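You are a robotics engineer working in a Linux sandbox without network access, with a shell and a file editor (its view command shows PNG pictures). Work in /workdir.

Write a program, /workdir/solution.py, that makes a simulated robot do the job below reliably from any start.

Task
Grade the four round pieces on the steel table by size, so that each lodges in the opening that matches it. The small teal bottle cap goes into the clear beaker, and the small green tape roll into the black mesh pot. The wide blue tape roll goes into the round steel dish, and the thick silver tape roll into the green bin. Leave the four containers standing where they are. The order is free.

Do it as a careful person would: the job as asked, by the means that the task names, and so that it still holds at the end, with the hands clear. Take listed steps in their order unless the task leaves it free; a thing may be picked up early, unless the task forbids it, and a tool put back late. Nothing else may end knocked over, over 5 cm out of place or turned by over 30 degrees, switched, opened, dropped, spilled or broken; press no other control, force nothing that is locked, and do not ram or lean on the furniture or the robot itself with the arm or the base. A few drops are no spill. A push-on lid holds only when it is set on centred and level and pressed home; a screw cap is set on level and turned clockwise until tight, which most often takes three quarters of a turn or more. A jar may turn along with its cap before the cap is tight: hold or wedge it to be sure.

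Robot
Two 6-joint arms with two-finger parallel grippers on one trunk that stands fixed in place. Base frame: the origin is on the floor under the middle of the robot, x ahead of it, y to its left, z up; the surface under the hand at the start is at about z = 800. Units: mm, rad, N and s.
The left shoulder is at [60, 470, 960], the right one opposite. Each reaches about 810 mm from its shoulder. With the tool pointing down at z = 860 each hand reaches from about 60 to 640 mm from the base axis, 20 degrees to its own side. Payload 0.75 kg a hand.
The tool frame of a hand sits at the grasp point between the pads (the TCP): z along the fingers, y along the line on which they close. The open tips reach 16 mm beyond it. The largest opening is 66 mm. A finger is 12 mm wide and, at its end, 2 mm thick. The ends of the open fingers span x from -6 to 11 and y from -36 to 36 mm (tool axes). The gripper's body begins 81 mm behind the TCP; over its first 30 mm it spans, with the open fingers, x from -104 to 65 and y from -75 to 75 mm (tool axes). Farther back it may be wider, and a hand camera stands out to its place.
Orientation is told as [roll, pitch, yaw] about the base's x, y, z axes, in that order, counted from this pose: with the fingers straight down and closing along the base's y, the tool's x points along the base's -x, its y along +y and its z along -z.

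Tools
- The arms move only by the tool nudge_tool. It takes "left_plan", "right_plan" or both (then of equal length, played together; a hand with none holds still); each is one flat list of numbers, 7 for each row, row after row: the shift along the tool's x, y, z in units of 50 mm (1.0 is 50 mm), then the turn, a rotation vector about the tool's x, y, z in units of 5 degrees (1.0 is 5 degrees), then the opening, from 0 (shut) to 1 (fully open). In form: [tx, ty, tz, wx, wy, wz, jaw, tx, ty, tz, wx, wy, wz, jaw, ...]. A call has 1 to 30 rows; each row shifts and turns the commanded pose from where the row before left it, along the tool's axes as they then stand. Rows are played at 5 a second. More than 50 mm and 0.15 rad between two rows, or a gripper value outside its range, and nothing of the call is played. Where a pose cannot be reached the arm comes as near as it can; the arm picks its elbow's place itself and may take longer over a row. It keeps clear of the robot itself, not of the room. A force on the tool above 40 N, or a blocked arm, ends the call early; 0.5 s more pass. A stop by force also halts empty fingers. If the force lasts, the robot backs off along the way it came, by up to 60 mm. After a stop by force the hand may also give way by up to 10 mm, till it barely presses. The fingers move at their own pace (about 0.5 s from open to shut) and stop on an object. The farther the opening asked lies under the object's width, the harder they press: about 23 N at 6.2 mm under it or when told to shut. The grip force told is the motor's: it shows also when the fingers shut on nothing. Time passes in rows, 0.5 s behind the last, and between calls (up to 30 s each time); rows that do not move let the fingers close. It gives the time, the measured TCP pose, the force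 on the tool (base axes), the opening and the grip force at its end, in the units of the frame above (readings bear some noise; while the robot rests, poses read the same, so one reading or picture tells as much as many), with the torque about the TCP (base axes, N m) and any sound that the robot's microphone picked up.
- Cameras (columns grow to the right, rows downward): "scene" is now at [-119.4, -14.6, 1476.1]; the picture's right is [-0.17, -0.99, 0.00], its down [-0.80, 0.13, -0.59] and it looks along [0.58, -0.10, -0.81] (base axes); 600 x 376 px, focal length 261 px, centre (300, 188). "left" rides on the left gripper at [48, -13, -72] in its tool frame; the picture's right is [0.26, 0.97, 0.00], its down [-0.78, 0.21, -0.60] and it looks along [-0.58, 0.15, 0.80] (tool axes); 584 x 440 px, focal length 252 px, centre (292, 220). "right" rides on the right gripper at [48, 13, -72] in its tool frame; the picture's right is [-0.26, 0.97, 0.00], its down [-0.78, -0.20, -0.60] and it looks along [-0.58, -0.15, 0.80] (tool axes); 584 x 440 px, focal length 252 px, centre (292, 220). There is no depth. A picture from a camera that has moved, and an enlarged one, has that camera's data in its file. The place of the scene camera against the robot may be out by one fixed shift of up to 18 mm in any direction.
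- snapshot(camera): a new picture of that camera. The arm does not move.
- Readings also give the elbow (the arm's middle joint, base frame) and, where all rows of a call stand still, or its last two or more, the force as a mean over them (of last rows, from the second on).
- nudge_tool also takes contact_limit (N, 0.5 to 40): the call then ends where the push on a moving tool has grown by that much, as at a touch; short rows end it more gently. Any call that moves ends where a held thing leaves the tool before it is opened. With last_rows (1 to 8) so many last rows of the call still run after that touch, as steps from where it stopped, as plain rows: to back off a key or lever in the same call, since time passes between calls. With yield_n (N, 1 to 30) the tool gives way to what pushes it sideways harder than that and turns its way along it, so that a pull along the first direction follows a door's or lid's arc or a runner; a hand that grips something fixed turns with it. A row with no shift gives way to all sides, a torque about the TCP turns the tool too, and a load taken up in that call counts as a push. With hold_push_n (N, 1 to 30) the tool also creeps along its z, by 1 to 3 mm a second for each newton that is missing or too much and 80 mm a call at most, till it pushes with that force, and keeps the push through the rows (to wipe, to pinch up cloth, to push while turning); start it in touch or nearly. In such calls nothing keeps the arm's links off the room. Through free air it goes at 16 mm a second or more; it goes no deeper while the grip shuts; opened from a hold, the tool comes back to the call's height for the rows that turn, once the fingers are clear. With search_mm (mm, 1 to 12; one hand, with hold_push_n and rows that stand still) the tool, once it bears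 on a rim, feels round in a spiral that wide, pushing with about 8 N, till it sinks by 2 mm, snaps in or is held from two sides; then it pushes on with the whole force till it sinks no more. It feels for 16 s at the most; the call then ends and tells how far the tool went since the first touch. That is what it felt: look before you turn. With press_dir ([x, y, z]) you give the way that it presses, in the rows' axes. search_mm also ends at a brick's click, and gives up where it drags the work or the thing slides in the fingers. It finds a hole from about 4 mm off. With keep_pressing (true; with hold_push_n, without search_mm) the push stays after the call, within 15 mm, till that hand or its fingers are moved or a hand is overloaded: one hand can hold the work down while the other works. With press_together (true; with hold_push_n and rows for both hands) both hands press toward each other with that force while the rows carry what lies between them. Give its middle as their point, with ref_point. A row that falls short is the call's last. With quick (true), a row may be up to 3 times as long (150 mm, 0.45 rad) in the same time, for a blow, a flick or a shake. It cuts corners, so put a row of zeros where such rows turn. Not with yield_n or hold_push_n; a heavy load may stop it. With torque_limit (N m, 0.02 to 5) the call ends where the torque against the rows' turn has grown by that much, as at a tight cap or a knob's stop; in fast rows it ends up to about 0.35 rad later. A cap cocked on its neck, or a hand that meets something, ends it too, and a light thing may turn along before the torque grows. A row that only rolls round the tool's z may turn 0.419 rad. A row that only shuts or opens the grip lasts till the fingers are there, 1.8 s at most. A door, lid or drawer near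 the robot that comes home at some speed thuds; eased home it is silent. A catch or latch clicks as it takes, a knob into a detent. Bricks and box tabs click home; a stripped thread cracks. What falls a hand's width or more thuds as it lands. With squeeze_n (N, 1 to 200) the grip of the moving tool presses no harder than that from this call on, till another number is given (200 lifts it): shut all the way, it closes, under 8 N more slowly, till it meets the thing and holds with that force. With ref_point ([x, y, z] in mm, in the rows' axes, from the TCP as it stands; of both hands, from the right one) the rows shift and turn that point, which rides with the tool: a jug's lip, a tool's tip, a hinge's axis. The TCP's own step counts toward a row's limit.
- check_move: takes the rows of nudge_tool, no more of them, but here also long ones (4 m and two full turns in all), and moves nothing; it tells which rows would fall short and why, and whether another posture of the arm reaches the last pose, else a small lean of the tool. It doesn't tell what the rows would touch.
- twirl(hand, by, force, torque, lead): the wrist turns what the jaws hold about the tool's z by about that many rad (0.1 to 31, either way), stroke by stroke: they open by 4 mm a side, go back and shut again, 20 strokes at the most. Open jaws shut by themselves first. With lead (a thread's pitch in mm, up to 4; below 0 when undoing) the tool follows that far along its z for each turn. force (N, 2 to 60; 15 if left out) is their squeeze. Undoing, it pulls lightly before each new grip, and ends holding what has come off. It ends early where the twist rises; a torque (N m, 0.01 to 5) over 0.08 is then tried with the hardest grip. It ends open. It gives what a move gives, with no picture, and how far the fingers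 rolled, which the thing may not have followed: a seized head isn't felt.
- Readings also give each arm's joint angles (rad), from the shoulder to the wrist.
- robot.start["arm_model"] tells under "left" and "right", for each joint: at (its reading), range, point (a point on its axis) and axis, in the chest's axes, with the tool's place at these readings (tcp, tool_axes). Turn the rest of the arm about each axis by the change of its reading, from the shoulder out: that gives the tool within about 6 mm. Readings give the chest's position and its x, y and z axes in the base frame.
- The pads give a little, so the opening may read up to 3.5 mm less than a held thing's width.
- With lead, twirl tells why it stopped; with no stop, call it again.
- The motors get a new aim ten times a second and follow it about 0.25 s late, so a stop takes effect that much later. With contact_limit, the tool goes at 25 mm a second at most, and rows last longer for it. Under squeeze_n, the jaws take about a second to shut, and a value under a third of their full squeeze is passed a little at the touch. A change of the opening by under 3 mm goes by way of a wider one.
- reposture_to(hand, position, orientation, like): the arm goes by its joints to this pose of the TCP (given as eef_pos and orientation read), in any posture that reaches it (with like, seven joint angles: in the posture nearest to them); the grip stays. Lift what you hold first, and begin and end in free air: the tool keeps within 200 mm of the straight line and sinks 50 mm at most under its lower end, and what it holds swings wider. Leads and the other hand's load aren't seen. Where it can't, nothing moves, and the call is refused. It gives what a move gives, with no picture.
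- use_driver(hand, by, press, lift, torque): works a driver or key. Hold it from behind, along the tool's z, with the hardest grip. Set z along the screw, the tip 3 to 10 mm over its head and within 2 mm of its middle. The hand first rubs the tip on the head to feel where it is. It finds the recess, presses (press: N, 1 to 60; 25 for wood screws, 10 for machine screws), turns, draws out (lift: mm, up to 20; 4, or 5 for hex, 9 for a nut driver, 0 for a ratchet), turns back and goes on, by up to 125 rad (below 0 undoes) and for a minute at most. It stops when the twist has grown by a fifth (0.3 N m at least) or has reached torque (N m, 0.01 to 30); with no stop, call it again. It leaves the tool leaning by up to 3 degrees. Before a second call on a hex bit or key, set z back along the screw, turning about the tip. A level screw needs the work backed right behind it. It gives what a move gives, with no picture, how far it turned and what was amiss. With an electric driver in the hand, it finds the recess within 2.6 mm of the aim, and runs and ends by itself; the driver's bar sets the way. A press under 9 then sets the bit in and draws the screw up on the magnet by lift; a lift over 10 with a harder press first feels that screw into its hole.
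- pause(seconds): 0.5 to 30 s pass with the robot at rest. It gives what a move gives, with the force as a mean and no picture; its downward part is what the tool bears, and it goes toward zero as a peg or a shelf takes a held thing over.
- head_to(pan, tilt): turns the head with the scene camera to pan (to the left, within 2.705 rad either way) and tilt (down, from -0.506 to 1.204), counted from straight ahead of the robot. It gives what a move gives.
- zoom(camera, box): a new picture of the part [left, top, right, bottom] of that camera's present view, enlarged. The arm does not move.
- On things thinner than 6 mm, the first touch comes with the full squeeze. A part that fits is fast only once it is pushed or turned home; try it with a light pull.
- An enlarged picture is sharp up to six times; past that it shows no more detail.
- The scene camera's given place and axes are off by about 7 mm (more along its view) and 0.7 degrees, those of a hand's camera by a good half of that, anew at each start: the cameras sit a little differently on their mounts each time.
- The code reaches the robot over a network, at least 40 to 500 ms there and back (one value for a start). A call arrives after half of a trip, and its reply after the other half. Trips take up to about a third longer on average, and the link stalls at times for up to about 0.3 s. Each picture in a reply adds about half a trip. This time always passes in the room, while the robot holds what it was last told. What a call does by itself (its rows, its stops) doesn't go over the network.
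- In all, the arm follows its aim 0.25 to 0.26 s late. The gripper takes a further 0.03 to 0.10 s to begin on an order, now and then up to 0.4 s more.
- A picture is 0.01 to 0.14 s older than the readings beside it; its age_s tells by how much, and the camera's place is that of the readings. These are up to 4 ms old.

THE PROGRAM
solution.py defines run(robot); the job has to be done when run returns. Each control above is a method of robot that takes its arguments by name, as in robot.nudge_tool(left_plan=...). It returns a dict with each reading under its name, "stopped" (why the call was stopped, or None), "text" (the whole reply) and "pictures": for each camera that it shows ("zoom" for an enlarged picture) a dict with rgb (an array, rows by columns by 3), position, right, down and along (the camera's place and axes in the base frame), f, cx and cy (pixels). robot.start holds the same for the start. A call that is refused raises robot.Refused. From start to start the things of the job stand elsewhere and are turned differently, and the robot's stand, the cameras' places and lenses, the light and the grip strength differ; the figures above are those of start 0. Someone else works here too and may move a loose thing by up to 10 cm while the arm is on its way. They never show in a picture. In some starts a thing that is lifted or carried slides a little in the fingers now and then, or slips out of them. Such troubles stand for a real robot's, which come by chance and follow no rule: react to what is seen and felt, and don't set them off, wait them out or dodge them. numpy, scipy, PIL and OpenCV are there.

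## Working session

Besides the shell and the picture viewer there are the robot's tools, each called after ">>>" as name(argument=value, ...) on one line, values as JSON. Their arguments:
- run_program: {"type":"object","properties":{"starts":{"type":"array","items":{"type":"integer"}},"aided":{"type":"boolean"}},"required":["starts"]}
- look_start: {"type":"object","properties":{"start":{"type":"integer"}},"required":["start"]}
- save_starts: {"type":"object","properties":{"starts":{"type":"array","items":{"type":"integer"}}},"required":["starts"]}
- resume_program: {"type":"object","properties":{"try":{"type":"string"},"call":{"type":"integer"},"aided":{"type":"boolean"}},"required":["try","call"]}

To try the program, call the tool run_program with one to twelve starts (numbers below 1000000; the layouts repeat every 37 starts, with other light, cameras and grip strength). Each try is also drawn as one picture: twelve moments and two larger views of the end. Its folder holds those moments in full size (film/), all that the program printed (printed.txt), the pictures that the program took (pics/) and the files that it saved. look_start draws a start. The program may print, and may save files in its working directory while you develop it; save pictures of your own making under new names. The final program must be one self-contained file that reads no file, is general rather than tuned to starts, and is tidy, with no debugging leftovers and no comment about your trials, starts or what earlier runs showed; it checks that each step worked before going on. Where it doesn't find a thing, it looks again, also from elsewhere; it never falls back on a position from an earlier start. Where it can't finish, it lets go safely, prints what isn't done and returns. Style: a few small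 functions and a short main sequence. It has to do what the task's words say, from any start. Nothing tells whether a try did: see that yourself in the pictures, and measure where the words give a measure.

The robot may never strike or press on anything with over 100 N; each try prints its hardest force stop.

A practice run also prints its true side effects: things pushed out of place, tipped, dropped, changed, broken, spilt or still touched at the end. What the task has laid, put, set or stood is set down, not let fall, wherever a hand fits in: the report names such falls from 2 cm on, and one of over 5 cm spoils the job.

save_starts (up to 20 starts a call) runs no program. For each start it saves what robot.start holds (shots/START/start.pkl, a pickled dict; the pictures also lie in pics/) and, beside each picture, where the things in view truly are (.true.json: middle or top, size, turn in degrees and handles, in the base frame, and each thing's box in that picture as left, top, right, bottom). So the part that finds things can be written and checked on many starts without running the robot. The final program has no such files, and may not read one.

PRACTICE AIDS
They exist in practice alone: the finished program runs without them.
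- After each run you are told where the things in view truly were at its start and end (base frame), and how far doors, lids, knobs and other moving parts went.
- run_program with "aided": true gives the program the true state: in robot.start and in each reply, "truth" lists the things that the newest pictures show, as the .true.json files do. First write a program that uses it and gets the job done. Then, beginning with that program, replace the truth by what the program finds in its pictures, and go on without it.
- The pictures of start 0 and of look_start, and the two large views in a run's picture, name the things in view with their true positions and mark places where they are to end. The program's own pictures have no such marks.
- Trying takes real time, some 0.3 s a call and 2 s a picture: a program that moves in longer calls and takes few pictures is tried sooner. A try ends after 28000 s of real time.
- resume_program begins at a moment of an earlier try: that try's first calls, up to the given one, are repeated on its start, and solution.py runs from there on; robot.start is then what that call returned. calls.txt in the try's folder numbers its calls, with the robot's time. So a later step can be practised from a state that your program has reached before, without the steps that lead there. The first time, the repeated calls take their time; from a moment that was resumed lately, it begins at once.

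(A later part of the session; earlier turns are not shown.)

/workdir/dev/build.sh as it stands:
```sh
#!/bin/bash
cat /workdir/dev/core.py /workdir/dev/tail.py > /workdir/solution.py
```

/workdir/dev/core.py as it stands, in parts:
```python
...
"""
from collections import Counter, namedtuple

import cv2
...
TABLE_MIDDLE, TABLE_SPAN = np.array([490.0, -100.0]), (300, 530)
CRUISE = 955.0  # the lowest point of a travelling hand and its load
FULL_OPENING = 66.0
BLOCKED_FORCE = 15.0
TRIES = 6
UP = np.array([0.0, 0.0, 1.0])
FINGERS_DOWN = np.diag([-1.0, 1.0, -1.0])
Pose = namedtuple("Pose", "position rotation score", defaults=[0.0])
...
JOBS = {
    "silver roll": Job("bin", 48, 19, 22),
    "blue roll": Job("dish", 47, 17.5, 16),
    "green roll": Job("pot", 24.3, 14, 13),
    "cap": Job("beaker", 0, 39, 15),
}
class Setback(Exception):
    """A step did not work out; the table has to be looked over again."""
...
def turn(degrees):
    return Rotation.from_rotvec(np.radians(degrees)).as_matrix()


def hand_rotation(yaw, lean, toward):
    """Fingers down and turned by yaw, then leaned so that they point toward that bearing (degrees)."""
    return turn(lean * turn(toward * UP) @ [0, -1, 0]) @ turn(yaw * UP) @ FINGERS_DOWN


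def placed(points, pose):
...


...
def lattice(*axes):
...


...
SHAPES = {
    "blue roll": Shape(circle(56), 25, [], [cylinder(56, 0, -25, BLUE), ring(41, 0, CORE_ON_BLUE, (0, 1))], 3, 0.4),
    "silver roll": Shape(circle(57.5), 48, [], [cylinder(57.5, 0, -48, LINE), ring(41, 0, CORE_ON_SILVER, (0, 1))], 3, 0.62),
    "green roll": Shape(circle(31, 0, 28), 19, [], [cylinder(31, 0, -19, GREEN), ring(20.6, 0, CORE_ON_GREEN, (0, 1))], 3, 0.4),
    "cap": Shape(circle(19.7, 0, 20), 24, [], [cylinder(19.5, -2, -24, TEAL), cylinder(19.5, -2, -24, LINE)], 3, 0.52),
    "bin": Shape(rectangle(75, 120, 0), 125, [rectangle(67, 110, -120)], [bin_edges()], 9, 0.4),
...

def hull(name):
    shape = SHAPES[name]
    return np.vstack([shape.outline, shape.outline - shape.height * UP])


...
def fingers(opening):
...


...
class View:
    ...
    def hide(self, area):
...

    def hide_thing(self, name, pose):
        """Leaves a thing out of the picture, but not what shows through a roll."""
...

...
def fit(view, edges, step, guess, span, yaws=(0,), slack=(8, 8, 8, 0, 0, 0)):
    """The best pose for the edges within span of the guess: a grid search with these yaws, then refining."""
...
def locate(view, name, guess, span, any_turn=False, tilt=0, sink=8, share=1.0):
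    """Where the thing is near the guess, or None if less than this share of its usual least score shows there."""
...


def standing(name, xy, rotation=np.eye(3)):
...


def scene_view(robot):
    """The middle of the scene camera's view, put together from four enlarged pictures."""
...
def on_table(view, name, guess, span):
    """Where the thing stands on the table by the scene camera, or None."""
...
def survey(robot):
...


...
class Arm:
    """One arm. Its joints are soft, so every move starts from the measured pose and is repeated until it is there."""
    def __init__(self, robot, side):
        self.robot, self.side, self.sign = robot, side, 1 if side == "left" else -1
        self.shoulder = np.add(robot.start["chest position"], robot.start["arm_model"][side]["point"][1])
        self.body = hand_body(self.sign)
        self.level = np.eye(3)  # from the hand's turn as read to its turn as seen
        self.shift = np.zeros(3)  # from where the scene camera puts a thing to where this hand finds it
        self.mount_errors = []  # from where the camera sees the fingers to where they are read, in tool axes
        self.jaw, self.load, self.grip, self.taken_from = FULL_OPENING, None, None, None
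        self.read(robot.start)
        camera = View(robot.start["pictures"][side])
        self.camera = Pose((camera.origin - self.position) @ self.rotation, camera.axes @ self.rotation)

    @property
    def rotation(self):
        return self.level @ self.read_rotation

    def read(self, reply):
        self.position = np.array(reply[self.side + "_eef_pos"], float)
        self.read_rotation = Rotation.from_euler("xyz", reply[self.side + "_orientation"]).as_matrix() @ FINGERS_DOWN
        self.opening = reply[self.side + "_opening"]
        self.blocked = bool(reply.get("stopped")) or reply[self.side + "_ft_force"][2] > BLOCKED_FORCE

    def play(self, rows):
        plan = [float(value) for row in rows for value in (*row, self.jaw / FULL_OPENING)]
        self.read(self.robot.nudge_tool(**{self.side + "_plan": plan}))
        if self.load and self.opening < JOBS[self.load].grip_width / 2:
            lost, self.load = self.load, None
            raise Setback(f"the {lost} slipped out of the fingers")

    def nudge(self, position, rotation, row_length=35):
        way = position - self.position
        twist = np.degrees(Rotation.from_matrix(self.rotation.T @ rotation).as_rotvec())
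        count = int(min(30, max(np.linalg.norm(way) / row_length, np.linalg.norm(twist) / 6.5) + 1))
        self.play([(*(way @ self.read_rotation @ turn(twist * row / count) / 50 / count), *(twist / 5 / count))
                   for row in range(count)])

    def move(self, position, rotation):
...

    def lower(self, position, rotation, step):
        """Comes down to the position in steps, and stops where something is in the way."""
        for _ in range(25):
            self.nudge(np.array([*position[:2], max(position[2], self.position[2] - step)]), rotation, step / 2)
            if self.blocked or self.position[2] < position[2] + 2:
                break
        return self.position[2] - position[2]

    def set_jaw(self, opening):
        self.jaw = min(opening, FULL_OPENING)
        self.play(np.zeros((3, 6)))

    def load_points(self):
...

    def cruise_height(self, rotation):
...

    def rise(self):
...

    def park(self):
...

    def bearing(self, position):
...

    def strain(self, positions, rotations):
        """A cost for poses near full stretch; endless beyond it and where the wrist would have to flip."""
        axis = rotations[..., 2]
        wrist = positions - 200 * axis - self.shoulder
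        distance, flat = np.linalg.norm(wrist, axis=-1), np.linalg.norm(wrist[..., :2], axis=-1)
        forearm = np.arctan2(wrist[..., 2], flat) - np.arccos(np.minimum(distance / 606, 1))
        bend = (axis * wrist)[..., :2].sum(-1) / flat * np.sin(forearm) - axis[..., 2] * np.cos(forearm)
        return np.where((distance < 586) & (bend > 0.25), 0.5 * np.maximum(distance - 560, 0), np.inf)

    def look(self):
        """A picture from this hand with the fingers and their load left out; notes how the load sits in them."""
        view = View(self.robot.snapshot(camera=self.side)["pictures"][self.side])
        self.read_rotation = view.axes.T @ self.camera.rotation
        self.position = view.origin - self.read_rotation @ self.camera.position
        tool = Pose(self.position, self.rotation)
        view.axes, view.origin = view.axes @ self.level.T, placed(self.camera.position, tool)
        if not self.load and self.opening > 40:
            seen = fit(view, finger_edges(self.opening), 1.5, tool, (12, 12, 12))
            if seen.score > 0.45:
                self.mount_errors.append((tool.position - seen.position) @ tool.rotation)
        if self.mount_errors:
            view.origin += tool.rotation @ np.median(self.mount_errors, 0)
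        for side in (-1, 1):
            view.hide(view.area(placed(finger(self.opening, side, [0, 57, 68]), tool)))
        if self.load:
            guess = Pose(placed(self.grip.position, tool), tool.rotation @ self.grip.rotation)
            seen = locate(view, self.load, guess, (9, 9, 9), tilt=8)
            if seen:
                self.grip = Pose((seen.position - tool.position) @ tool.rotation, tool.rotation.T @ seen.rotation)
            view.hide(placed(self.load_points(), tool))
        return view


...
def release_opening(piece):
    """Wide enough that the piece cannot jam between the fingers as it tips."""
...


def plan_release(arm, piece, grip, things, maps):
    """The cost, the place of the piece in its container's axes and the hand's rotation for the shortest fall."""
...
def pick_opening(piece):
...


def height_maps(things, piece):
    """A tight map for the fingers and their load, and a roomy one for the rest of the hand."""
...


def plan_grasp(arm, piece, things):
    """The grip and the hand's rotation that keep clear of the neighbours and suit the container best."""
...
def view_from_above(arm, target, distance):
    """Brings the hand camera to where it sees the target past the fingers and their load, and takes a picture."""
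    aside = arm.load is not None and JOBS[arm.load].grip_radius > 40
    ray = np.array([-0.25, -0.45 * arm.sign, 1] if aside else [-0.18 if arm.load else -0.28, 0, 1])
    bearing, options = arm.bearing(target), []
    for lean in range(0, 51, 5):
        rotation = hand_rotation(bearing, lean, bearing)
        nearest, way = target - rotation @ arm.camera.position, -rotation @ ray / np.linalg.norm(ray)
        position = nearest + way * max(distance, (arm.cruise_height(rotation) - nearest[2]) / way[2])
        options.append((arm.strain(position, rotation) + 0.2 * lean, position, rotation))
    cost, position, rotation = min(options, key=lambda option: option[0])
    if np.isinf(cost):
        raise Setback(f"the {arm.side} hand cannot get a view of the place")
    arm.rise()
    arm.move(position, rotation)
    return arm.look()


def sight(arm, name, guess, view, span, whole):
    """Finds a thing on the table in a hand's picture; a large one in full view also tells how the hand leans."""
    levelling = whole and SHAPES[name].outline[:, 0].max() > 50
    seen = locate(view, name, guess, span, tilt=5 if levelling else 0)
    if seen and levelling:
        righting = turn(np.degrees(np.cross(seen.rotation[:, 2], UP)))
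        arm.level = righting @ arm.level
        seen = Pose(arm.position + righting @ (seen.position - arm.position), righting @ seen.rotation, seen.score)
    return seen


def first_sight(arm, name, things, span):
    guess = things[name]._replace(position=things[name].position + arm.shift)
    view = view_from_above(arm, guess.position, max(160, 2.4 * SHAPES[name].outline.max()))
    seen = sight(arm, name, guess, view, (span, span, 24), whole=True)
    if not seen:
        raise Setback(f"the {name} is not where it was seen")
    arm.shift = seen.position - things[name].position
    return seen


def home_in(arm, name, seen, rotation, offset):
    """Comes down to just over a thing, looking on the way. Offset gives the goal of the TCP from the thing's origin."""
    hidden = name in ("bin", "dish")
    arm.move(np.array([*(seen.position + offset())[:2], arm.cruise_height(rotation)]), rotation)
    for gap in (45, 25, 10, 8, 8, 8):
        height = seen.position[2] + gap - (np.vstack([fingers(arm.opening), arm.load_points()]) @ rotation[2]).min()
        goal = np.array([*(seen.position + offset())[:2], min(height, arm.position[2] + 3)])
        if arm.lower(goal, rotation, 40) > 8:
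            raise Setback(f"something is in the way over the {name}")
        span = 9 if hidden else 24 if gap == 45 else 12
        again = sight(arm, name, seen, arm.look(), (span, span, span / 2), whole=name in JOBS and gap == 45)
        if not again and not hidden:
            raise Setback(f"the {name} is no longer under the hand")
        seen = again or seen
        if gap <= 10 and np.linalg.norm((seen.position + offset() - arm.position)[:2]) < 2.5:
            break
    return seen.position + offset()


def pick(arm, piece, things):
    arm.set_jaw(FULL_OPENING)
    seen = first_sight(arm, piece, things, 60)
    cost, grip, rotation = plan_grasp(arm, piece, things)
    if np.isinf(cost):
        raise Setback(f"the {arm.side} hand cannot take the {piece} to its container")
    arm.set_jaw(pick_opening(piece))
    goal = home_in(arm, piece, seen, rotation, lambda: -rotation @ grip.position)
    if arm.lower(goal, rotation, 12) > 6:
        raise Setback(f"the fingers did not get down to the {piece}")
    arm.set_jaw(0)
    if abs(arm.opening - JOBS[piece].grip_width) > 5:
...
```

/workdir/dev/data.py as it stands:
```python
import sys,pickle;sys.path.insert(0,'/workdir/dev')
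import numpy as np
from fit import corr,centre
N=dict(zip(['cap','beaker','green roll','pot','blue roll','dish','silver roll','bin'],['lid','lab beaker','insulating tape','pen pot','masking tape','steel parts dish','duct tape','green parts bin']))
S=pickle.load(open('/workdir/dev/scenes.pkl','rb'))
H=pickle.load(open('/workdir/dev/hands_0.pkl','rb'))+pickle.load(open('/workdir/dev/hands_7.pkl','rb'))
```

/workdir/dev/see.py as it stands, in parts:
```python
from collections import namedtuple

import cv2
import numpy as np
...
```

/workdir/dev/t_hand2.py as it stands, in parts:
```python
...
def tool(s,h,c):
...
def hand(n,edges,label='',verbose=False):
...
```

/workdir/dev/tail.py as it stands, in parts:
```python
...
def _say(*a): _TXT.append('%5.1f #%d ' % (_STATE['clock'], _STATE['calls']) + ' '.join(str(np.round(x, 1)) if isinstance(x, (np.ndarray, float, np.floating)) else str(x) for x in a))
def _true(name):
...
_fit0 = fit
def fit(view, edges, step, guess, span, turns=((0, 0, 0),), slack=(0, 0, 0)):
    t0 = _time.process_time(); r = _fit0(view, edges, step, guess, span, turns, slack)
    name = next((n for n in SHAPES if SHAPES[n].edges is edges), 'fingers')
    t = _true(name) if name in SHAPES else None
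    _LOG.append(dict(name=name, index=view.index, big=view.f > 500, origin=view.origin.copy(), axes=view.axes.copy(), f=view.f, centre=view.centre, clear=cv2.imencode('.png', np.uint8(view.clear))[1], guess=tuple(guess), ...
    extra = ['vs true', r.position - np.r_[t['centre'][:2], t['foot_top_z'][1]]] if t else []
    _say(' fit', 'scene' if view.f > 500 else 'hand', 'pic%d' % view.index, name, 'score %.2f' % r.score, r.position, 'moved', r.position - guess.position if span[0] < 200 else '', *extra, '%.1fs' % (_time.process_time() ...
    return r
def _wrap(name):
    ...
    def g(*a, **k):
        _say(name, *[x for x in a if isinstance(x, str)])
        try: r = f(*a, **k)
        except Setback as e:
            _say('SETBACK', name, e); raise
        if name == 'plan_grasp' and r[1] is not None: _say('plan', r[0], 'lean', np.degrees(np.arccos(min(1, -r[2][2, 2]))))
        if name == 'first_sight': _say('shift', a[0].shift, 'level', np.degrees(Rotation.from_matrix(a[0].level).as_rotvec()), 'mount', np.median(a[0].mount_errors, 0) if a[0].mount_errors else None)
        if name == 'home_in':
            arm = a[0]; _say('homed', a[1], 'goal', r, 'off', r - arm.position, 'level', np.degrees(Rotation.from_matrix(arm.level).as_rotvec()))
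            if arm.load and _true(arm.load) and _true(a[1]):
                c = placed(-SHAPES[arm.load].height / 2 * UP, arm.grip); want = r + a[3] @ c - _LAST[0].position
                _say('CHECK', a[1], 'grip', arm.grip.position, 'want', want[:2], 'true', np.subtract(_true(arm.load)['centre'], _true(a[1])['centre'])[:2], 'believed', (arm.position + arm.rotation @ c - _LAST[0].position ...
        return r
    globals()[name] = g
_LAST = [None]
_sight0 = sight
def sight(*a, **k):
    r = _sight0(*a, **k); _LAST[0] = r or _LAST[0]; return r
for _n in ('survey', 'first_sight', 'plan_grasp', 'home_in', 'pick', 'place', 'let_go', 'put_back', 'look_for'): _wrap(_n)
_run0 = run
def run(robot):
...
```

```bash
cd /workdir; sed 's/  */ /g' runs/006_start0/log.txt | cut -c1-150 | awk '$1<85 || ($1>140 && $1<158) || ($1>326 && $1<345) || $1>396' | grep -v fingers
```

```text
 3.2 #2 nudge l 5 [ 254.1 449.7 1119.8] [ 0.1 -0.2 0.1] F [8.2 1.4 5.5] open 66.0 
 5.2 #3 nudge r 5 [ 253. -448.7 1120.1] [ 0.1 -0.1 0. ] F [10.6 3.4 8. ] open 66.0 
 5.2 #3 survey
 5.2 #7 fit scene pic1 blue roll score 0.73 [394.1 77.2 821.5] moved vs true [ -0.9 -16.8 -3.5] 0.3s
 5.2 #7 fit scene pic1 silver roll score 0.87 [ 417. -323.2 846.1] moved vs true [ 1. -16.2 -1.9] 0.3s
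 5.2 #7 fit scene pic1 green roll score 0.72 [ 404.9 -192.5 818.3] moved vs true [ -1.1 -15.5 -0.7] 0.3s
 5.2 #7 fit scene pic1 cap score 0.68 [400.3 -97.4 819.9] moved vs true [ 0.3 -16.4 -4.1] 0.2s
 5.2 #7 fit scene pic1 bin score 0.61 [ 656.1 -469.8 925.4] moved vs true [ 1.1 -13.8 0.4] 1.9s
 5.2 #7 fit scene pic1 dish score 1.02 [591. 164. 838.6] moved vs true [ -2. -17. -3.4] 0.4s
 5.2 #7 fit scene pic1 pot score 0.54 [ 602.1 -204.1 899.6] moved vs true [ -3.9 -14.1 1.6] 0.5s
 5.2 #7 fit scene pic1 beaker score 0.83 [501.6 -84.5 895.1] moved vs true [ -4.4 -13.5 0.1] 0.7s
 5.2 #7 pick silver roll
 12.7 #8 nudge r 3 [ 251.1 -449.2 1119. ] [0.1 0. 0.2] F [6.5 2.5 4.7] open 66.0 
 12.7 #8 first_sight silver roll
 15.2 #9 nudge r 8 [ 411.7 -342.2 973. ] [-0.1 0. 21.8] F [-13.2 -5.3 -4. ] open 66.0 
 16.5 #10 nudge r 1 [ 417.9 -335.5 971. ] [-0.1 -0.2 22.8] F [-15.4 -6.2 -4.4] open 66.0 
 16.5 #11 fit hand pic5 silver roll score 0.85 [ 413.7 -303.7 851.4] moved [-1.6 18.6 3.4] vs true [-2.3 3.3 3.4] 0.1s
 16.5 #11 shift [ 2.1 13.4 2. ] level [-2.5 -1.8 0. ] mount [-7.4 -2.6 6.4]
 16.5 #11 plan_grasp silver roll
 16.5 #11 plan 36.1 lean 0.0
 19.9 #12 nudge r 3 [ 418.5 -334.5 971.8] [ 0.1 -0.1 23.1] F [-8.8 -3.3 -1. ] open 47.0 
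 19.9 #12 home_in silver roll
 21.5 #13 nudge r 3 [ 401.3 -266.4 970.5] [ 2.7 0.3 24.3] F [-13.2 -8.3 -4.8] open 47.0 
 23.0 #14 nudge r 3 [ 404.5 -260.6 934.6] [ 3. 0.3 24.2] F [3.4 1. 5.9] open 47.0 
 24.3 #15 nudge r 2 [ 400.5 -263. 911.3] [ 3. 0.2 24.3] F [2.3 2.8 7.1] open 47.0 
 24.3 #16 fit hand pic6 silver roll score 0.85 [ 412.7 -310.4 851.2] moved [-4.8 -1.5 1.2] vs true [-3.3 -3.4 3.2] 0.1s
 26.2 #17 nudge r 1 [ 397.4 -264.7 892.1] [ 2.7 1.3 24.2] F [4. 0.2 6.5] open 47.0 
 26.2 #18 fit hand pic7 silver roll score 0.87 [ 412.9 -309.5 850.9] moved [ 0. -0.1 0.4] vs true [-3.1 -2.5 2.9] 0.0s
 27.9 #19 nudge r 1 [ 396.5 -264.1 877.2] [ 2.3 1.3 24.4] F [4. 0.7 6.9] open 47.0 
 27.9 #20 fit hand pic8 silver roll score 0.84 [ 412.3 -309.7 851. ] moved [-0.6 -0.2 0.1] vs true [-3.7 -2.7 3. ] 0.0s
 27.9 #20 homed silver roll goal [ 396.3 -264.3 845. ] off [ -0.6 -0.6 -31.7] level [-1.6 -1.9 -0. ]
 30.0 #21 nudge r 3 [ 394.7 -264.7 865.6] [ 2.4 0.9 24.3] F [3.2 1.6 6.5] open 47.0 
 31.5 #22 nudge r 3 [ 396. -264. 853.2] [ 2.4 0.9 24.4] F [3.8 2.3 6.3] open 47.0 
 33.0 #23 nudge r 2 [ 396.8 -264.1 844.9] [ 2.2 1.1 24.5] F [1.6 0.3 5.6] open 47.0 
 34.7 #24 nudge r 3 [ 397.1 -264.4 844.3] [ 2.1 1.1 24.5] F [-2.9 -3.1 3.9] open 17.2 
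 36.6 #25 nudge r 5 [ 394.7 -265.5 975.3] [ 1.9 4.2 24.5] F [ 0.1 -1.3 -12. ] open 17.2 
 37.8 #26 nudge r 1 [ 397.7 -265.2 997.7] [ 1.9 1.2 24.4] F [ 0.2 -0.6 -11.4] open 17.2 
 37.8 #26 place
 37.8 #26 first_sight bin
 41.0 #27 nudge r 11 [ 564.1 -584. 1098.2] [ 4.3 -24.2 -0.6] F [-20.2 8.4 -14. ] open 17.2 
 42.1 #28 nudge r 1 [ 570.5 -584.3 1089.2] [ 2.8 -23.2 0.6] F [-22.5 10.8 -10.8] open 17.2 
 42.1 #29 fit hand pic9 silver roll score 0.49 [ 564. -631. 1092.1] moved [-2.2 1.7 -0.1] vs true [-12. 0. -26.9] 0.0s
 42.1 #29 fit hand pic9 bin score 0.54 [ 672.8 -450.2 926.8] moved [14.1 6.6 -0.2] vs true [17.8 5.8 1.8] 0.0s
 42.1 #29 shift [12.4 15.3 -4.2] level [-3.2 -0.6 0. ] mount [-7.5 -2.6 6.6]
 42.1 #29 home_in bin
 44.9 #30 nudge r 6 [ 666.5 -463.6 1035. ] [ 24.8 -17. -33. ] F [-28.8 2.7 -11.1] open 17.2 
 46.2 #31 nudge r 1 [ 668.2 -451.7 1038. ] [ 26.2 -16.4 -33.6] F [-12.5 0. -4.5] open 17.2 
 47.4 #32 nudge r 1 [ 668.7 -450.6 1038.5] [ 26.6 -16.3 -33.6] F [-12.2 0.6 -6.9] open 17.2 
 47.4 #33 fit hand pic10 silver roll score 0.58 [ 641.8 -488.4 1023.8] moved [-1.3 2. 0.6] vs true [-14.2 -6.4 -36.2] 0.1s
 47.4 #33 fit hand pic10 bin score 0.29 [ 659.2 -455.3 919.4] moved [-9.8 -0.5 -1.3] vs true [ 4.2 0.7 -5.6] 0.1s
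 49.2 #34 nudge r 1 [ 670.3 -450.9 1030.7] [ 26.5 -16.8 -33.3] F [16.5 -0.6 6.2] open 17.2 
 49.2 #35 fit hand pic11 silver roll score 0.57 [ 643.3 -488.9 1016.2] moved [-0.2 0. 0.2] vs true [-14.7 -5.9 -36.8] 0.1s
 49.2 #35 fit hand pic11 bin score 0.32 [ 665. -455.3 915.9] moved [-4. -0.5 -4.8] vs true [10. 0.7 -9.1] 0.0s
 51.1 #36 nudge r 1 [ 669.9 -451.3 1013.8] [ 26.2 -16.5 -33.1] F [16.7 -1.2 5.2] open 17.2 
 51.1 #37 fit hand pic12 silver roll score 0.56 [ 643.2 -489.3 999.3] moved [ 0. 0.1 -0.2] vs true [-13.8 -6.3 -36.7] 0.0s
 51.1 #37 fit hand pic12 bin score 0.31 [ 671.6 -458.1 914. ] moved [ 2.6 -3.3 -6.8] vs true [ 16.6 -2.1 -11. ] 0.0s
 51.1 #37 homed bin goal [ 668.3 -453.1 885.6] off [ -0.6 -1.2 -127.5] level [-3.2 -0.6 0. ]
 51.1 #37 CHECK bin grip [ 6.1 -46.6 -6.8] want [-15.5 -31.4] true [ 2. -27.] believed [-14.8 -30.3 57.6] true z 52.0
 51.1 #41 fit scene pic13 bin score 0.56 [ 656.6 -470.8 924.1] moved [-0. -0.6 -0.9] vs true [ 1.6 -14.8 -0.9] 0.2s
 55.7 #42 nudge r 3 [ 669.1 -452.7 998.9] [ 25.9 -16.3 -33.1] F [19.6 -0.5 4.2] open 17.2 
 57.3 #43 nudge r 3 [ 668.6 -452.5 985.9] [ 26.2 -16.2 -33.2] F [18.1 0.2 2. ] open 17.2 
 58.8 #44 nudge r 3 [ 668.6 -453.3 972.9] [ 26.6 -16.4 -33.4] F [22.5 -0.5 3.4] open 17.2 
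 60.3 #45 nudge r 3 [ 668.9 -454.3 964.3] [ 26.6 -16.7 -34. ] F [16.3 -1.5 3.4] open 17.2 
 61.8 #46 nudge r 3 [ 667.8 -454.8 957.3] [ 26.3 -17.1 -33.5] F [11.1 -0.9 4. ] open 17.2 
 63.2 #47 nudge r 3 [ 668.7 -453.2 953.8] [ 26.8 -17.2 -33.5] F [ 4.5 -0.8 4.5] open 17.2 
 64.8 #48 nudge r 3 [ 667.9 -452.6 941.6] [ 26.3 -16.8 -32.9] F [ 4.8 -0.7 4.1] open 17.2 
 66.5 #49 nudge r 3 [ 668.7 -451.7 928.8] [ 26.5 -16.4 -33.1] F [ 5.4 -1. 4.1] open 17.2 
 68.1 #50 nudge r 3 [ 668.8 -453.3 917. ] [ 26.3 -16.3 -33.6] F [ 4.5 -0.7 4. ] open 17.2 
 69.7 #51 nudge r 3 [ 667.7 -453.4 904.5] [ 26. -16.2 -33.3] F [ 2.7 -0.3 2.9] open 17.2 
 71.2 #52 nudge r 3 [ 668.7 -452.2 891.5] [ 26.5 -16.5 -33.1] F [ 6.4 -0.4 3.5] open 17.2 
 72.4 #53 nudge r 1 [ 669.3 -451.8 889.5] [ 26.6 -16.9 -33.4] F [ 6.5 -1.1 7.9] open 17.2 
 73.5 #54 nudge r 1 [ 669.2 -451.3 889.1] [ 26.7 -16.9 -33.3] F [-13.7 1.8 2.8] open 17.4 
 74.6 #55 nudge r 1 [ 669.1 -451.4 889. ] [ 26.8 -16.9 -33.3] F [1.1 1.4 9.3] open 17.2 
 75.8 #56 nudge r 1 [ 667.3 -453.5 884.2] [ 25.9 -16.4 -33.1] F [-20.5 2.6 4.1] open 17.6 
 75.8 #56 let_go
 77.5 #57 nudge r 3 [ 666.4 -456.2 877.9] [ 25.5 -15.7 -33.4] F [-3.7 0.5 3.8] open 33.6 
 79.0 #58 nudge r 3 [ 664.6 -456.2 949.4] [ 24.1 -13.4 -33. ] F [-2.5 0.1 -8.4] open 33.6 
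 80.2 #59 nudge r 1 [ 666.2 -457.9 978.3] [ 25.2 -15.5 -33.8] F [-0.3 0.3 -8.3] open 33.6 
 83.8 #60 nudge r 13 [ 245.3 -451.1 1126.7] [ 3.4 -2.4 0. ] F [10.1 -1.1 7.8] open 33.6 
140.9 #97 nudge l 2 [565.1 144.6 922.3] [ -4.2 -24.1 -42.4] F [ 3.1 -2.1 5.1] open 17.8 
140.9 #98 fit hand pic27 blue roll score 0.59 [597.4 179.3 923. ] moved [-0. 0. -0.] vs true [-0.6 6.3 1. ] 0.1s
140.9 #98 fit hand pic27 dish score 0.41 [594.4 185. 843.5] moved [-2.2 8.2 -8.7] vs true [1.4 4. 1.5] 0.0s
142.6 #99 nudge l 1 [564.2 145.3 903.4] [ -4.3 -23.7 -42.1] F [ 1.6 -1.5 5. ] open 17.8 
142.6 #100 fit hand pic28 blue roll score 0.59 [596. 179. 903.9] moved [-0.1 -0.2 0.2] vs true [-0. 7. 0.9] 0.1s
142.6 #100 fit hand pic28 dish score 0.31 [601.7 180.9 846.5] moved [ 5.1 4. -5.8] vs true [ 8.7 -0.1 4.5] 0.0s
144.4 #101 nudge l 1 [564.9 145.4 887.6] [ -4. -23.5 -42.7] F [ 2.8 -2. 4.1] open 17.8 
144.4 #102 fit hand pic29 blue roll score 0.59 [596.7 179.1 887.2] moved [ 0. -0. -0.] vs true [-0.3 7.1 1.2] 0.1s
144.4 #102 fit hand pic29 dish score 0.33 [595.2 184.3 846.2] moved [-1.5 7.4 -6. ] vs true [2.2 3.3 4.2] 0.0s
144.4 #102 homed dish goal [565.2 145.5 846.4] off [ 0.2 0.3 -39.2] level [ 0.2 -2. 0. ]
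144.4 #102 CHECK dish grip [-0.3 46.3 -3.3] want [0. 2.3] true [ 4. -9.] believed [-0.1 1.9 22.4] true z 31.0
144.4 #106 fit scene pic30 dish score 0.68 [589. 163.4 840.8] moved [ 1.7 0.2 -1.2] vs true [ -4. -17.6 -1.2] 0.1s
149.2 #107 nudge l 3 [565.3 145.8 876.5] [ -3.9 -23.9 -42.5] F [ 4. -1.4 4.3] open 17.8 
150.7 #108 nudge l 3 [564.6 145.2 864.2] [ -4.2 -23.7 -42.5] F [ 3.1 -2.8 5.2] open 17.8 
152.2 #109 nudge l 3 [564.6 145.6 852.7] [ -4.2 -23.6 -42.5] F [ 1.2 -0.9 5.5] open 17.8 
153.5 #110 nudge l 2 [565. 148.1 845. ] [ -4.1 -22.9 -42.3] F [-13. 7. 4.] open 17.8 
153.5 #110 let_go
155.0 #111 nudge l 3 [566.3 148. 844.3] [ -4. -23.3 -42.3] F [-9.5 5.1 2.3] open 27.8 
156.7 #112 nudge l 4 [565.9 148.9 947.4] [ -4.3 -21.2 -42. ] F [ 1.2 0.2 -8.1] open 27.8 
157.8 #113 nudge l 1 [566.7 147.9 974. ] [ -3.9 -23.1 -42.3] F [ 0.5 0. -6.9] open 27.8 
326.7 #221 nudge r 1 [ 619. -191.9 940.6] [ 30.4 2.7 -63.5] F [-23. -10.4 -3.2] open 13.6 
326.7 #222 fit hand pic73 green roll score 0.60 [ 598.3 -197.6 926.9] moved [-0.1 0. 0.1] vs true [ -6.7 -4.6 -15.1] 0.1s
326.7 #222 fit hand pic73 pot score 0.57 [ 603.9 -193.6 899.6] moved [-0.1 0.1 0.8] vs true [-2.1 -3.6 1.6] 0.0s
326.7 #222 homed pot goal [ 619. -190.6 884.6] off [ 1.6 1.1 -55.3] level [-3.2 -0.6 0. ]
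326.7 #222 CHECK pot grip [ 3.4 -23.5 1.6] want [0. 0.] true [-1. -3.] believed [-1.7 -1.3 19. ] true z 19.0
326.7 #226 fit scene pic74 pot score 0.41 [ 603.4 -205.2 897.9] moved [-1.9 -0.4 0.9] vs true [ -2.6 -15.2 -0.1] 0.1s
331.5 #227 nudge r 3 [ 622.8 -189.5 935.2] [ 31.1 2.9 -63.5] F [3.5 2.9 5.6] open 13.6 
332.9 #228 nudge r 3 [ 619.2 -190.9 919.2] [ 31. 3.5 -63.1] F [7.3 4. 5.5] open 13.6 
334.4 #229 nudge r 3 [ 618.9 -191.8 910.6] [ 30.7 3.3 -63.1] F [3.2 0.4 5.8] open 13.6 
335.9 #230 nudge r 3 [ 620.1 -191.6 899.9] [ 31.1 3.2 -63.3] F [4.6 2.7 5.9] open 13.6 
337.4 #231 nudge r 3 [ 619.1 -191.8 887.7] [ 30.9 3. -63.4] F [5.8 1.2 5.4] open 13.6 
338.5 #232 nudge r 1 [ 619.2 -189.9 885.8] [ 31. 2.9 -63.3] F [-0.3 -0.7 5.8] open 13.6 
338.5 #232 let_go
340.2 #233 nudge r 3 [ 620. -189.4 886.2] [ 31.4 2.9 -63.3] F [4.7 2.1 8.4] open 20.8 
341.7 #234 nudge r 3 [ 617.4 -190.4 939.3] [ 28.2 3.1 -63.5] F [-3.1 -1.8 -8.3] open 22.6 
343.0 #235 nudge r 2 [ 619.1 -189.2 975. ] [ 31.2 3. -63. ] F [ 0.5 0.2 -7. ] open 22.6 
397.1 #275 nudge r 1 [503.8 -77.4 937.8] [ 3.3 -27. 40.1] F [4.1 3.7 6.3] open 38.8 
397.1 #276 fit hand pic90 cap score 0.59 [505.2 -78.1 933.9] moved [ 0.3 -0.1 0.2] vs true [ -1.8 -8.1 -10.1] 0.0s
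397.1 #276 fit hand pic90 beaker score 0.61 [505.6 -74.5 896.5] moved [-0.3 0.7 1. ] vs true [-0.4 -3.5 1.5] 0.0s
397.1 #276 homed beaker goal [502.7 -76.7 901.7] off [ -1.8 0.1 -36.2] level [-3.2 -0.6 0. ]
397.1 #276 CHECK beaker grip [ 2. -1.4 3.5] want [0. 0.] true [1. 1.] believed [ 1.9 -0.1 26.2] true z 26.0
397.1 #280 fit scene pic91 beaker score 0.62 [503.5 -84.5 892.8] moved [ 0.8 0.1 -1.2] vs true [ -2.5 -13.5 -2.2] 0.1s
402.1 #281 nudge r 3 [503. -78.5 925.5] [ 3.3 -26.4 39.9] F [-3.8 -3.8 3.1] open 38.8 
403.6 #282 nudge r 3 [504.2 -77.8 915.6] [ 3.2 -26.7 39.9] F [3.6 2.7 5.8] open 38.8 
405.1 #283 nudge r 3 [502.6 -76. 904. ] [ 3.1 -26.8 40.4] F [4.1 3.4 6.9] open 38.8 
406.3 #284 nudge r 1 [502.6 -75.9 902.4] [ 3.1 -26.9 40.4] F [4.9 4.4 6.4] open 38.8 
406.3 #284 let_go
407.8 #285 nudge r 3 [502.4 -75.7 902.2] [ 3.3 -26.9 39.9] F [-1.1 -2.6 5.4] open 43.4 
409.5 #286 nudge r 3 [499.4 -78.7 942.2] [ 3. -23.8 40.3] F [-2.2 -2.4 -8.4] open 45.6 
410.8 #287 nudge r 1 [502.4 -74.8 973.5] [ 3.3 -26.8 40.1] F [-0.6 -0.3 -8. ] open 45.6 
414.5 #288 nudge r 14 [ 247.6 -453.9 1120.9] [ 5.5 -1. 0.1] F [ 4.8 0.7 -1.1] open 45.6 
415.6 #289 nudge r 1 [ 245.2 -451.8 1121.3] [ 3.5 -0.1 -0.3] F [ -7.7 -1.7 -11.3] open 45.6 
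415.6 #289 survey
415.6 #293 fit scene pic95 blue roll score 0.57 [604.1 161.9 826.7] moved vs true [ 8.1 -15.1 -12.3] 0.5s
415.6 #293 fit scene pic95 silver roll score 0.54 [590.5 167.4 849.7] moved vs true [-67.5 649.4 -2.3] 0.3s
415.6 #293 fit scene pic95 green roll score 0.72 [ 606.8 -203.7 819.7] moved vs true [ 1.8 -16.7 -3.3] 0.4s
415.6 #293 fit scene pic95 cap score 0.58 [509.7 -80.8 821. ] moved vs true [ 1.7 -16.8 -7. ] 0.2s
415.6 #293 fit scene pic95 bin score 0.60 [ 660.6 -473.1 924.7] moved vs true [ 2.6 -14.1 -0.3] 2.3s
415.6 #293 fit scene pic95 dish score 0.70 [589.6 162. 840.4] moved vs true [ -3.4 -17. -1.6] 0.4s
415.6 #293 fit scene pic95 pot score 0.51 [ 605.2 -206.8 897.1] moved vs true [ -0.8 -15.8 -0.9] 0.6s
415.6 #293 fit scene pic95 beaker score 0.82 [497.7 -87.3 893.2] moved vs true [ -2.3 -14.3 -1.8] 0.9s
```

```bash
cd /workdir/dev; python3 - <<'E'
s=open('core.py').read()
def rep(a,b):
    global s
    assert s.count(a)==1,(s.count(a),a)
    s=s.replace(a,b)
rep("CRUISE = 955.0","CRUISE = 965.0")
rep('''        self.level = np.eye(3)  # from the hand's turn as read to its turn as seen
''','''        self.skew, self.skew_weight = np.zeros(3), np.full(3, 0.1)  # from the hand's turn as read to its turn as seen
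''')
rep('''    @property
    def rotation(self):
        return self.level @ self.read_rotation
''','''    @property
    def heading(self):
        return turn(self.bearing(self.position - WRIST * self.read_rotation[:, 2]) * UP)

    @property
    def level(self):
        return turn(self.heading @ self.skew)

    @property
    def rotation(self):
        return self.level @ self.read_rotation

    def straighten(self, error, weight):
        """Takes a seen error of the hand's turn into a running mean, which turns along with the arm."""
        self.skew_weight += weight
        self.skew = np.clip(self.skew + weight / self.skew_weight * (turn_of(error) @ self.heading), -5, 5)
''')
rep("FULL_OPENING = 66.0\n","FULL_OPENING = 66.0\nWRIST = 200.0  # from the TCP back to the wrist's middle\n")
rep("positions - 200 * axis","positions - WRIST * axis")
rep('''def hand_rotation(''','''def turn_of(rotation):
    return np.degrees(Rotation.from_matrix(rotation).as_rotvec())


def hand_rotation(''')
rep("np.degrees(Rotation.from_matrix(self.rotation.T @ rotation).as_rotvec())","turn_of(self.rotation.T @ rotation)")
a=s.index('    def lower(');b=s.index('    def set_jaw(')
s=s[:a]+'''    def lower(self, position, rotation, step):
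        """Comes down to the position in steps, stops where something is in the way, and tells how much is left."""
        stalls = 0
        while True:
            before = self.position[2]
            self.nudge(np.array([*position[:2], max(position[2], before - step)]), rotation, step / 2)
            stalls += self.position[2] > before - 1.5
            if self.blocked or stalls == 2 or self.position[2] < position[2] + 2:
                return self.position[2] - position[2]

'''+s[b:]
rep('''        self.jaw = min(opening, FULL_OPENING)
''','''        self.jaw = opening
''')
rep('''            guess = Pose(placed(self.grip.position, tool), tool.rotation @ self.grip.rotation)
            seen = locate(view, self.load, guess, (9, 9, 9), tilt=8)
            if seen:
                self.grip = Pose((seen.position - tool.position) @ tool.rotation, tool.rotation.T @ seen.rotation)
            view.hide(placed(self.load_points(), tool))
''','''            guess = Pose(placed(self.grip.position, tool), tool.rotation @ self.grip.rotation)
            seen = locate(view, self.load, guess, (9, 9, 9), tilt=8, share=PARTLY) or guess
            self.grip = Pose((seen.position - tool.position) @ tool.rotation, tool.rotation.T @ seen.rotation)
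            view.hide_thing(self.load, seen)
''')
rep("TRIES = 6\n","PARTLY = 0.7  # the share of its least score that a half hidden thing has to show\nTRIES = 5\n")
a=s.index('def sight(')
s=s[:a]+'''def first_sight(arm, name, things, span):
    """Finds a thing with the hand's camera. The wide rolls and the bin also show how far the hand is askew."""
    guess = things[name]._replace(position=things[name].position + arm.shift)
    view = view_from_above(arm, guess.position, max(160, 2.4 * SHAPES[name].outline.max()))
    weight = np.array([2, 2, 1] if name == "bin" else [1, 1, 0] if is_wide(name) else [0, 0, 0])
    seen = locate(view, name, guess, (span, span, 24), tilt=5 * weight.any())
    if not seen:
        raise Setback(f"the {name} is not where it was seen")
    level = arm.level
    arm.straighten(guess.rotation @ seen.rotation.T, weight)
    righting = arm.level @ level.T
    seen = Pose(arm.position + righting @ (seen.position - arm.position), righting @ seen.rotation)
    arm.shift = seen.position - things[name].position
    return seen


def sight_again(arm, name, things, seen, span):
    """A closer look. Under a wide roll too little shows to tell the height by, or to be sure that the thing is gone."""
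    covered = is_wide(arm.load)
    again = locate(arm.look(), name, seen, (span, span, 0 if covered else span / 2), sink=1.5 if covered else 8, share=PARTLY)
    if covered and not again:
        now = on_table(scene_view(arm.robot), name, things[name], (110, 110))
        again = None if now and np.linalg.norm(now.position - things[name].position) > 15 else seen
    if not again:
        raise Setback(f"the {name} is no longer under the hand")
    return again


def home_in(arm, name, things, seen, rotation, offset):
    """Comes down to just over a thing, looking on the way. Offset gives the goal of the TCP from the thing's origin."""
    arm.move(np.array([*(seen.position + offset())[:2], arm.cruise_height(rotation)]), rotation)
    for gap in (40, 12, 8, 8, 8):
        height = seen.position[2] + gap - (np.vstack([fingers(arm.opening), arm.load_points()]) @ rotation[2]).min()
        goal = np.array([*(seen.position + offset())[:2], min(height, arm.position[2] + 3)])
        if arm.lower(goal, rotation, 40) > 8:
            raise Setback(f"something is in the way over the {name}")
        seen = sight_again(arm, name, things, seen, 21 if gap == 40 else 12)
        if gap < 40 and np.linalg.norm((seen.position + offset() - arm.position)[:2]) < 2.5:
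            break
    return seen


def pick(arm, piece, things):
    arm.jaw = FULL_OPENING
    seen = first_sight(arm, piece, things, 60)
    things[piece] = things[piece]._replace(position=seen.position - arm.shift)
    cost, grip, rotation = plan_grasp(arm, piece, things)
    if np.isinf(cost):
        raise Setback(f"the {arm.side} hand cannot take the {piece} to its container")
    arm.jaw, offset = pick_opening(piece), -rotation @ grip.position
    seen = home_in(arm, piece, things, seen, rotation, lambda: offset)
    if arm.lower(seen.position + offset, rotation, 12) > 6:
        raise Setback(f"the fingers did not get down to the {piece}")
    arm.set_jaw(0)
    if abs(arm.opening - JOBS[piece].grip_width) > 5:
        arm.set_jaw(pick_opening(piece))
        raise Setback(f"the fingers missed the {piece}")
    arm.load, arm.grip, arm.taken_from = piece, grip, Pose(arm.position, rotation)
    arm.rise()


def let_go(arm):
    piece, arm.load = arm.load, None
    arm.set_jaw(release_opening(piece))
    arm.rise()


def put_back(arm):
    position, rotation, _ = arm.taken_from
    arm.rise()
    arm.move(np.array([*position[:2], arm.cruise_height(rotation)]), rotation)
    arm.lower(position, rotation, 12)
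    let_go(arm)


def place(arm, things):
    piece, name = arm.load, JOBS[arm.load].container
    seen = first_sight(arm, name, things, 36)
    cost, spot, rotation = plan_release(arm, piece, arm.grip, things, height_maps(things, piece))
    if np.isinf(cost):
        put_back(arm)
        raise Setback(f"the {arm.side} hand cannot reach into the {name}")

    def offset():
        return spot - rotation @ placed(-SHAPES[piece].height / 2 * UP, arm.grip)

    seen = home_in(arm, name, things, seen, rotation, offset)
    if arm.lower(seen.position + offset(), rotation, 12) > 12:
        raise Setback(f"the {piece} did not go down into the {name}")
    if not is_wide(piece):
        sight_again(arm, name, things, seen, 9)
    let_go(arm)


def look_for(arms, name, spots):
    """Looks for a thing with the hand cameras, spot by spot, and tells where it stands as the scene camera would."""
    for spot in spots:
        guess = standing(name, spot)
        arm = min(arms, key=lambda arm: (arm.load is not None, np.linalg.norm(guess.position - arm.shoulder)))
        seen = locate(view_from_above(arm, guess.position + arm.shift, 280), name, guess, (150, 150, 18), any_turn=True)
        arm.park()
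        if seen:
            return standing(name, seen.position - arm.shift, seen.rotation)
    raise Setback(f"the {name} is nowhere to be seen")


def is_sorted(arms, piece, things, fresh):
    """Whether the piece lies in its container. What the last survey missed of the two is looked for by hand."""
    container, held = JOBS[piece].container, any(arm.load for arm in arms)
    for name in [container] if held else [container, piece]:
        if name not in fresh:
            known = [things[other].position for other in (container, name) if other in things]
            things[name] = look_for(arms, name, [*known, *lattice([360, 580], [-450, -200, 50, 280])])
    if held:
        return False
    offset = (things[piece].position - things[container].position) @ things[container].rotation
    return (abs(offset[:2]) < SHAPES[container].outline[:, :2].max(0) - 12).all()


def carry_over(arms, piece, things):
    arm = next((arm for arm in arms if arm.load), None)
    if not arm:
        arm = min(arms, key=lambda arm: plan_grasp(arm, piece, things)[0])
        pick(arm, piece, things)
    place(arm, things)


def look_over(robot, arms, things):
    """Clears the view, notes where the things are now, and tells which were seen."""
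    for arm in arms:
        arm.park()
    fresh = survey(robot)
    things.update(fresh)
    return fresh


def sort_piece(robot, arms, piece, things, fresh):
    """Works on a piece till it is seen in its container. Gives the survey that showed it there, or None."""
    for attempt in range(TRIES + 1):
        try:
            fresh = fresh or look_over(robot, arms, things)
            if is_sorted(arms, piece, things, fresh):
                return fresh
            if attempt < TRIES:
                carry_over(arms, piece, things)
        except (Setback, robot.Refused) as setback:
            print(f"Setback: {setback}.")
        fresh = None
    print(f"Not done: the {piece} is not in the {JOBS[piece].container}.")
    for arm in arms:
        with suppress(Setback, robot.Refused):
            if arm.load:
                put_back(arm)
        arm.park()
    return None


def run(robot):
    arms = [Arm(robot, side) for side in ("left", "right")]
    robot.head_to(pan=-0.15, tilt=0.85)
    things, fresh = {}, None
    for piece in JOBS:
        fresh = sort_piece(robot, arms, piece, things, fresh)
'''
rep("    things[piece] = things[piece]._replace(position=seen.position - arm.shift)\n","")
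rep("from collections import Counter, namedtuple\n","from collections import namedtuple\nfrom contextlib import suppress\n")
rep('''def hull(name):''','''def is_wide(name):
    return name in JOBS and JOBS[name].grip_radius > 40


def hull(name):''')
rep('''    aside = arm.load is not None and JOBS[arm.load].grip_radius > 40
    ray = np.array([-0.25, -0.45 * arm.sign, 1] if aside else''','''    ray = np.array([-0.25, -0.45 * arm.sign, 1] if is_wide(arm.load) else''')
open('core.py','w').write(s)

s=open('tail.py').read()
rep("def fit(view, edges, step, guess, span, turns=((0, 0, 0),), slack=(0, 0, 0)):","def fit(view, edges, step, guess, span, turns=(0,), slack=(8, 8, 8, 0, 0, 0)):")
a=s.index("        if name == 'home_in':");b=s.index("_run0 = run")
s=s[:a]+'''        if name == 'home_in':
            arm = a[0]; goal = r.position + a[5](); _say('homed', a[1], 'goal', goal, 'off', goal - arm.position)
            if arm.load and _true(arm.load) and _true(a[1]):
                c = placed(-SHAPES[arm.load].height / 2 * UP, arm.grip); believed = arm.position + arm.rotation @ c - r.position
                true = np.subtract(_true(arm.load)['centre'], [*_true(a[1])['centre'][:2], _true(a[1])['foot_top_z'][1]])
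                _say('CHECK', a[1], 'grip', arm.grip.position, 'want', (goal + a[4] @ c - r.position), 'believed', believed, 'ERROR', true - believed)
        return r
    globals()[name] = g
for _n in ('survey', 'first_sight', 'plan_grasp', 'home_in', 'pick', 'place', 'let_go', 'put_back', 'look_for'): _wrap(_n)
'''+s[b:]
rep("'level', np.degrees(Rotation.from_matrix(a[0].level).as_rotvec()), 'mount'","'skew', a[0].skew, 'mount'")
rep("_say('plan', r[0],","_say('plan', a[0].side, r[0],")
open('tail.py','w').write(s)
E
python3 t_plan.py | cut -c1-200; ./build.sh; python3 -c "import sys;sys.path.insert(0,'/workdir');import solution"
```

```text
0 | r 391 595 L15 y0 c4>L35 y-24 t27 f23 | l 503 606 L25 y0 c7>L25 y0 t0 f0 | r 453 613 L0 y0 c0>L35 y-90 t35 f50 | r 516 599 L5 y0 c1>L25 y0 t19 f66 1.0s
1 | r 327 560 L0 y0 c0>L25 y-12 t25 f22 | l 485 624 L30 y0 c9>L30 y0 t0 f0 | r 429 582 L0 y0 c0>L25 y-73 t24 f43 | l 571 696 L20 y0 c6>L50 y0 t30 f75 0.6s
2 | r 340 567 L0 y0 c0>L30 y3 t30 f25 | l 335 530 L0 y0 c0>L0 y-30 t0 f0 | r 442 611 L0 y0 c0>L35 y-90 t35 f50 | l 519 647 L5 y0 c1>L40 y0 t35 f73 0.9s
3 | r 280 525 L0 y0 c0>L0 y60 t0 f6 | l 457 584 L20 y0 c6>L20 y0 t0 f0 | r 403 553 L0 y0 c0>L25 y-88 t24 f52 | r 493 556 L0 y-15 c0>L15 y0 t15 f64 1.1s
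4 | r 261 478 L0 y0 c0>L0 y60 t0 f6 | l 310 614 L25 y30 c9>L25 y-15 t2 f2 | r 472 607 L0 y0 c0>L35 y-90 t35 f50 | l 508 533 L0 y0 c0>L15 y-29 t15 f64 1.1s
5 | r 356 509 L10 y0 c3>L10 y-44 t0 f0 | l 355 570 L20 y0 c6>L20 y0 t0 f0 | l 601 705 L25 y0 c7>L55 y18 t34 f71 | l 472 650 L0 y0 c0>L40 y0 t39 f73 0.8s
6 | r 311 513 L0 y0 c0>L0 y90 t0 f6 | l 497 598 L25 y0 c7>L25 y0 t0 f0 | r 421 501 L0 y0 c0>L25 y-44 t24 f42 | r 480 675 L5 y0 c1>L45 y0 t40 f74 0.7s
7 | r 282 581 L5 y0 c1>L15 y30 t10 f9 | l 400 639 L35 y45 c12>L35 y0 t0 f1 | r 455 637 L0 y0 c0>L40 y-90 t39 f53 | l 533 558 L10 y0 c3>L20 y1 t11 f65 1.0s
8 | r 348 453 L5 y0 c1>L5 y-14 t3 f2 | l 381 632 L35 y45 c12>L35 y0 t0 f1 | r 442 636 L0 y0 c0>L40 y-90 t39 f53 | l 526 585 L5 y0 c2>L25 y0 t19 f66 0.9s
9 | r 388 547 L15 y0 c4>L15 y-44 t1 f1 | l 322 466 L0 y0 c0>L0 y0 t0 f0 | l 572 574 L20 y0 c6>L25 y58 t28 f43 | l 423 507 L0 y0 c0>L0 y0 t0 f65 1.0s
10 | r 313 576 L0 y15 c0>L5 y74 t4 f16 | l 489 600 L25 y0 c7>L25 y0 t0 f0 | r 455 588 L0 y0 c0>L30 y-58 t29 f46 | l 553 701 L15 y0 c4>L55 y0 t40 f76 0.6s
11 | r 325 481 L0 y0 c0>L0 y-60 t0 f0 | l 324 572 L20 y0 c6>L20 y0 t0 f0 | r 561 638 L15 y0 c4>L40 y-90 t42 f53 | l 474 490 L0 y0 c0>L0 y0 t0 f65 1.0s
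12 | r 249 466 L0 y0 c0>L0 y-90 t0 f0 | l 372 453 L0 y0 c0>L0 y0 t0 f0 | r 433 514 L5 y0 c1>L25 y-44 t25 f41 | r 516 612 L5 y-15 c2>L30 y0 t24 f67 0.9s
13 | r 261 487 L0 y0 c0>L5 y-59 t4 f4 | l 375 627 L30 y30 c10>L30 y-15 t2 f2 | r 406 503 L0 y0 c0>L25 y-75 t24 f43 | r 530 629 L10 y-15 c3>L35 y0 t24 f69 0.8s
14 | r 284 490 L0 y0 c1>L0 y-15 t0 f0 | l 448 577 L20 y0 c6>L20 y0 t0 f0 | r 450 499 L0 y0 c0>L25 y-90 t24 f42 | r 516 680 L5 y0 c1>L45 y0 t40 f74 0.7s
15 | r 299 471 L0 y0 c0>L0 y60 t0 f6 | l 322 602 L25 y30 c9>L25 y0 t0 f0 | r 415 614 L0 y0 c0>L35 y-90 t35 f50 | l 483 519 L0 y45 c2>L5 y0 t4 f65 1.0s
16 | r 357 535 L15 y0 c4>L15 y-29 t2 f2 | l 448 735 L45 y45 c15>L60 y-9 t21 f19 | r 525 718 L20 y0 c6>L60 y-16 t43 f75 | l 568 589 L20 y0 c6>L25 y0 t4 f69 0.8s
17 | r 242 483 L0 y0 c0>L0 y0 t0 f6 | l 441 471 L0 y0 c0>L0 y0 t0 f0 | r 407 586 L0 y0 c0>L30 y-58 t29 f46 | r 477 567 L5 y0 c1>L20 y0 t15 f66 1.1s
18 | r 421 557 L5 y0 c1>L20 y-13 t17 f17 | l 392 504 L0 y0 c0>L0 y0 t0 f0 | l 527 555 L5 y-15 c2>L25 y90 t25 f42 | l 459 608 L0 y0 c0>L30 y0 t29 f70 0.9s
19 | r 274 493 L5 y0 c1>L5 y0 t0 f0 | l 476 605 L30 y0 c9>L30 y0 t0 f0 | r 564 573 L15 y0 c4>L25 y-90 t28 f42 | r 508 687 L10 y0 c3>L50 y0 t40 f75 0.7s
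```

```bash
cd /workdir/dev; python3 - <<'E'
s=open('core.py').read()
def rep(a,b):
    global s
    assert s.count(a)==1,(s.count(a),a)
    s=s.replace(a,b)
rep("def first_sight(arm, name, things, span):","def first_sight(arm, name, things):")
rep('''guess, (span, span, 24), tilt=5 * weight.any())
    if not seen:
''','''guess, (48, 48, 24), tilt=5 * weight.any())
    if not seen:
        arm.shift = np.zeros(3)
''')
rep("things, 60)","things)");rep("things, 36)","things)")
open('core.py','w').write(s)
E
./build.sh
```

```text
(no output)
```

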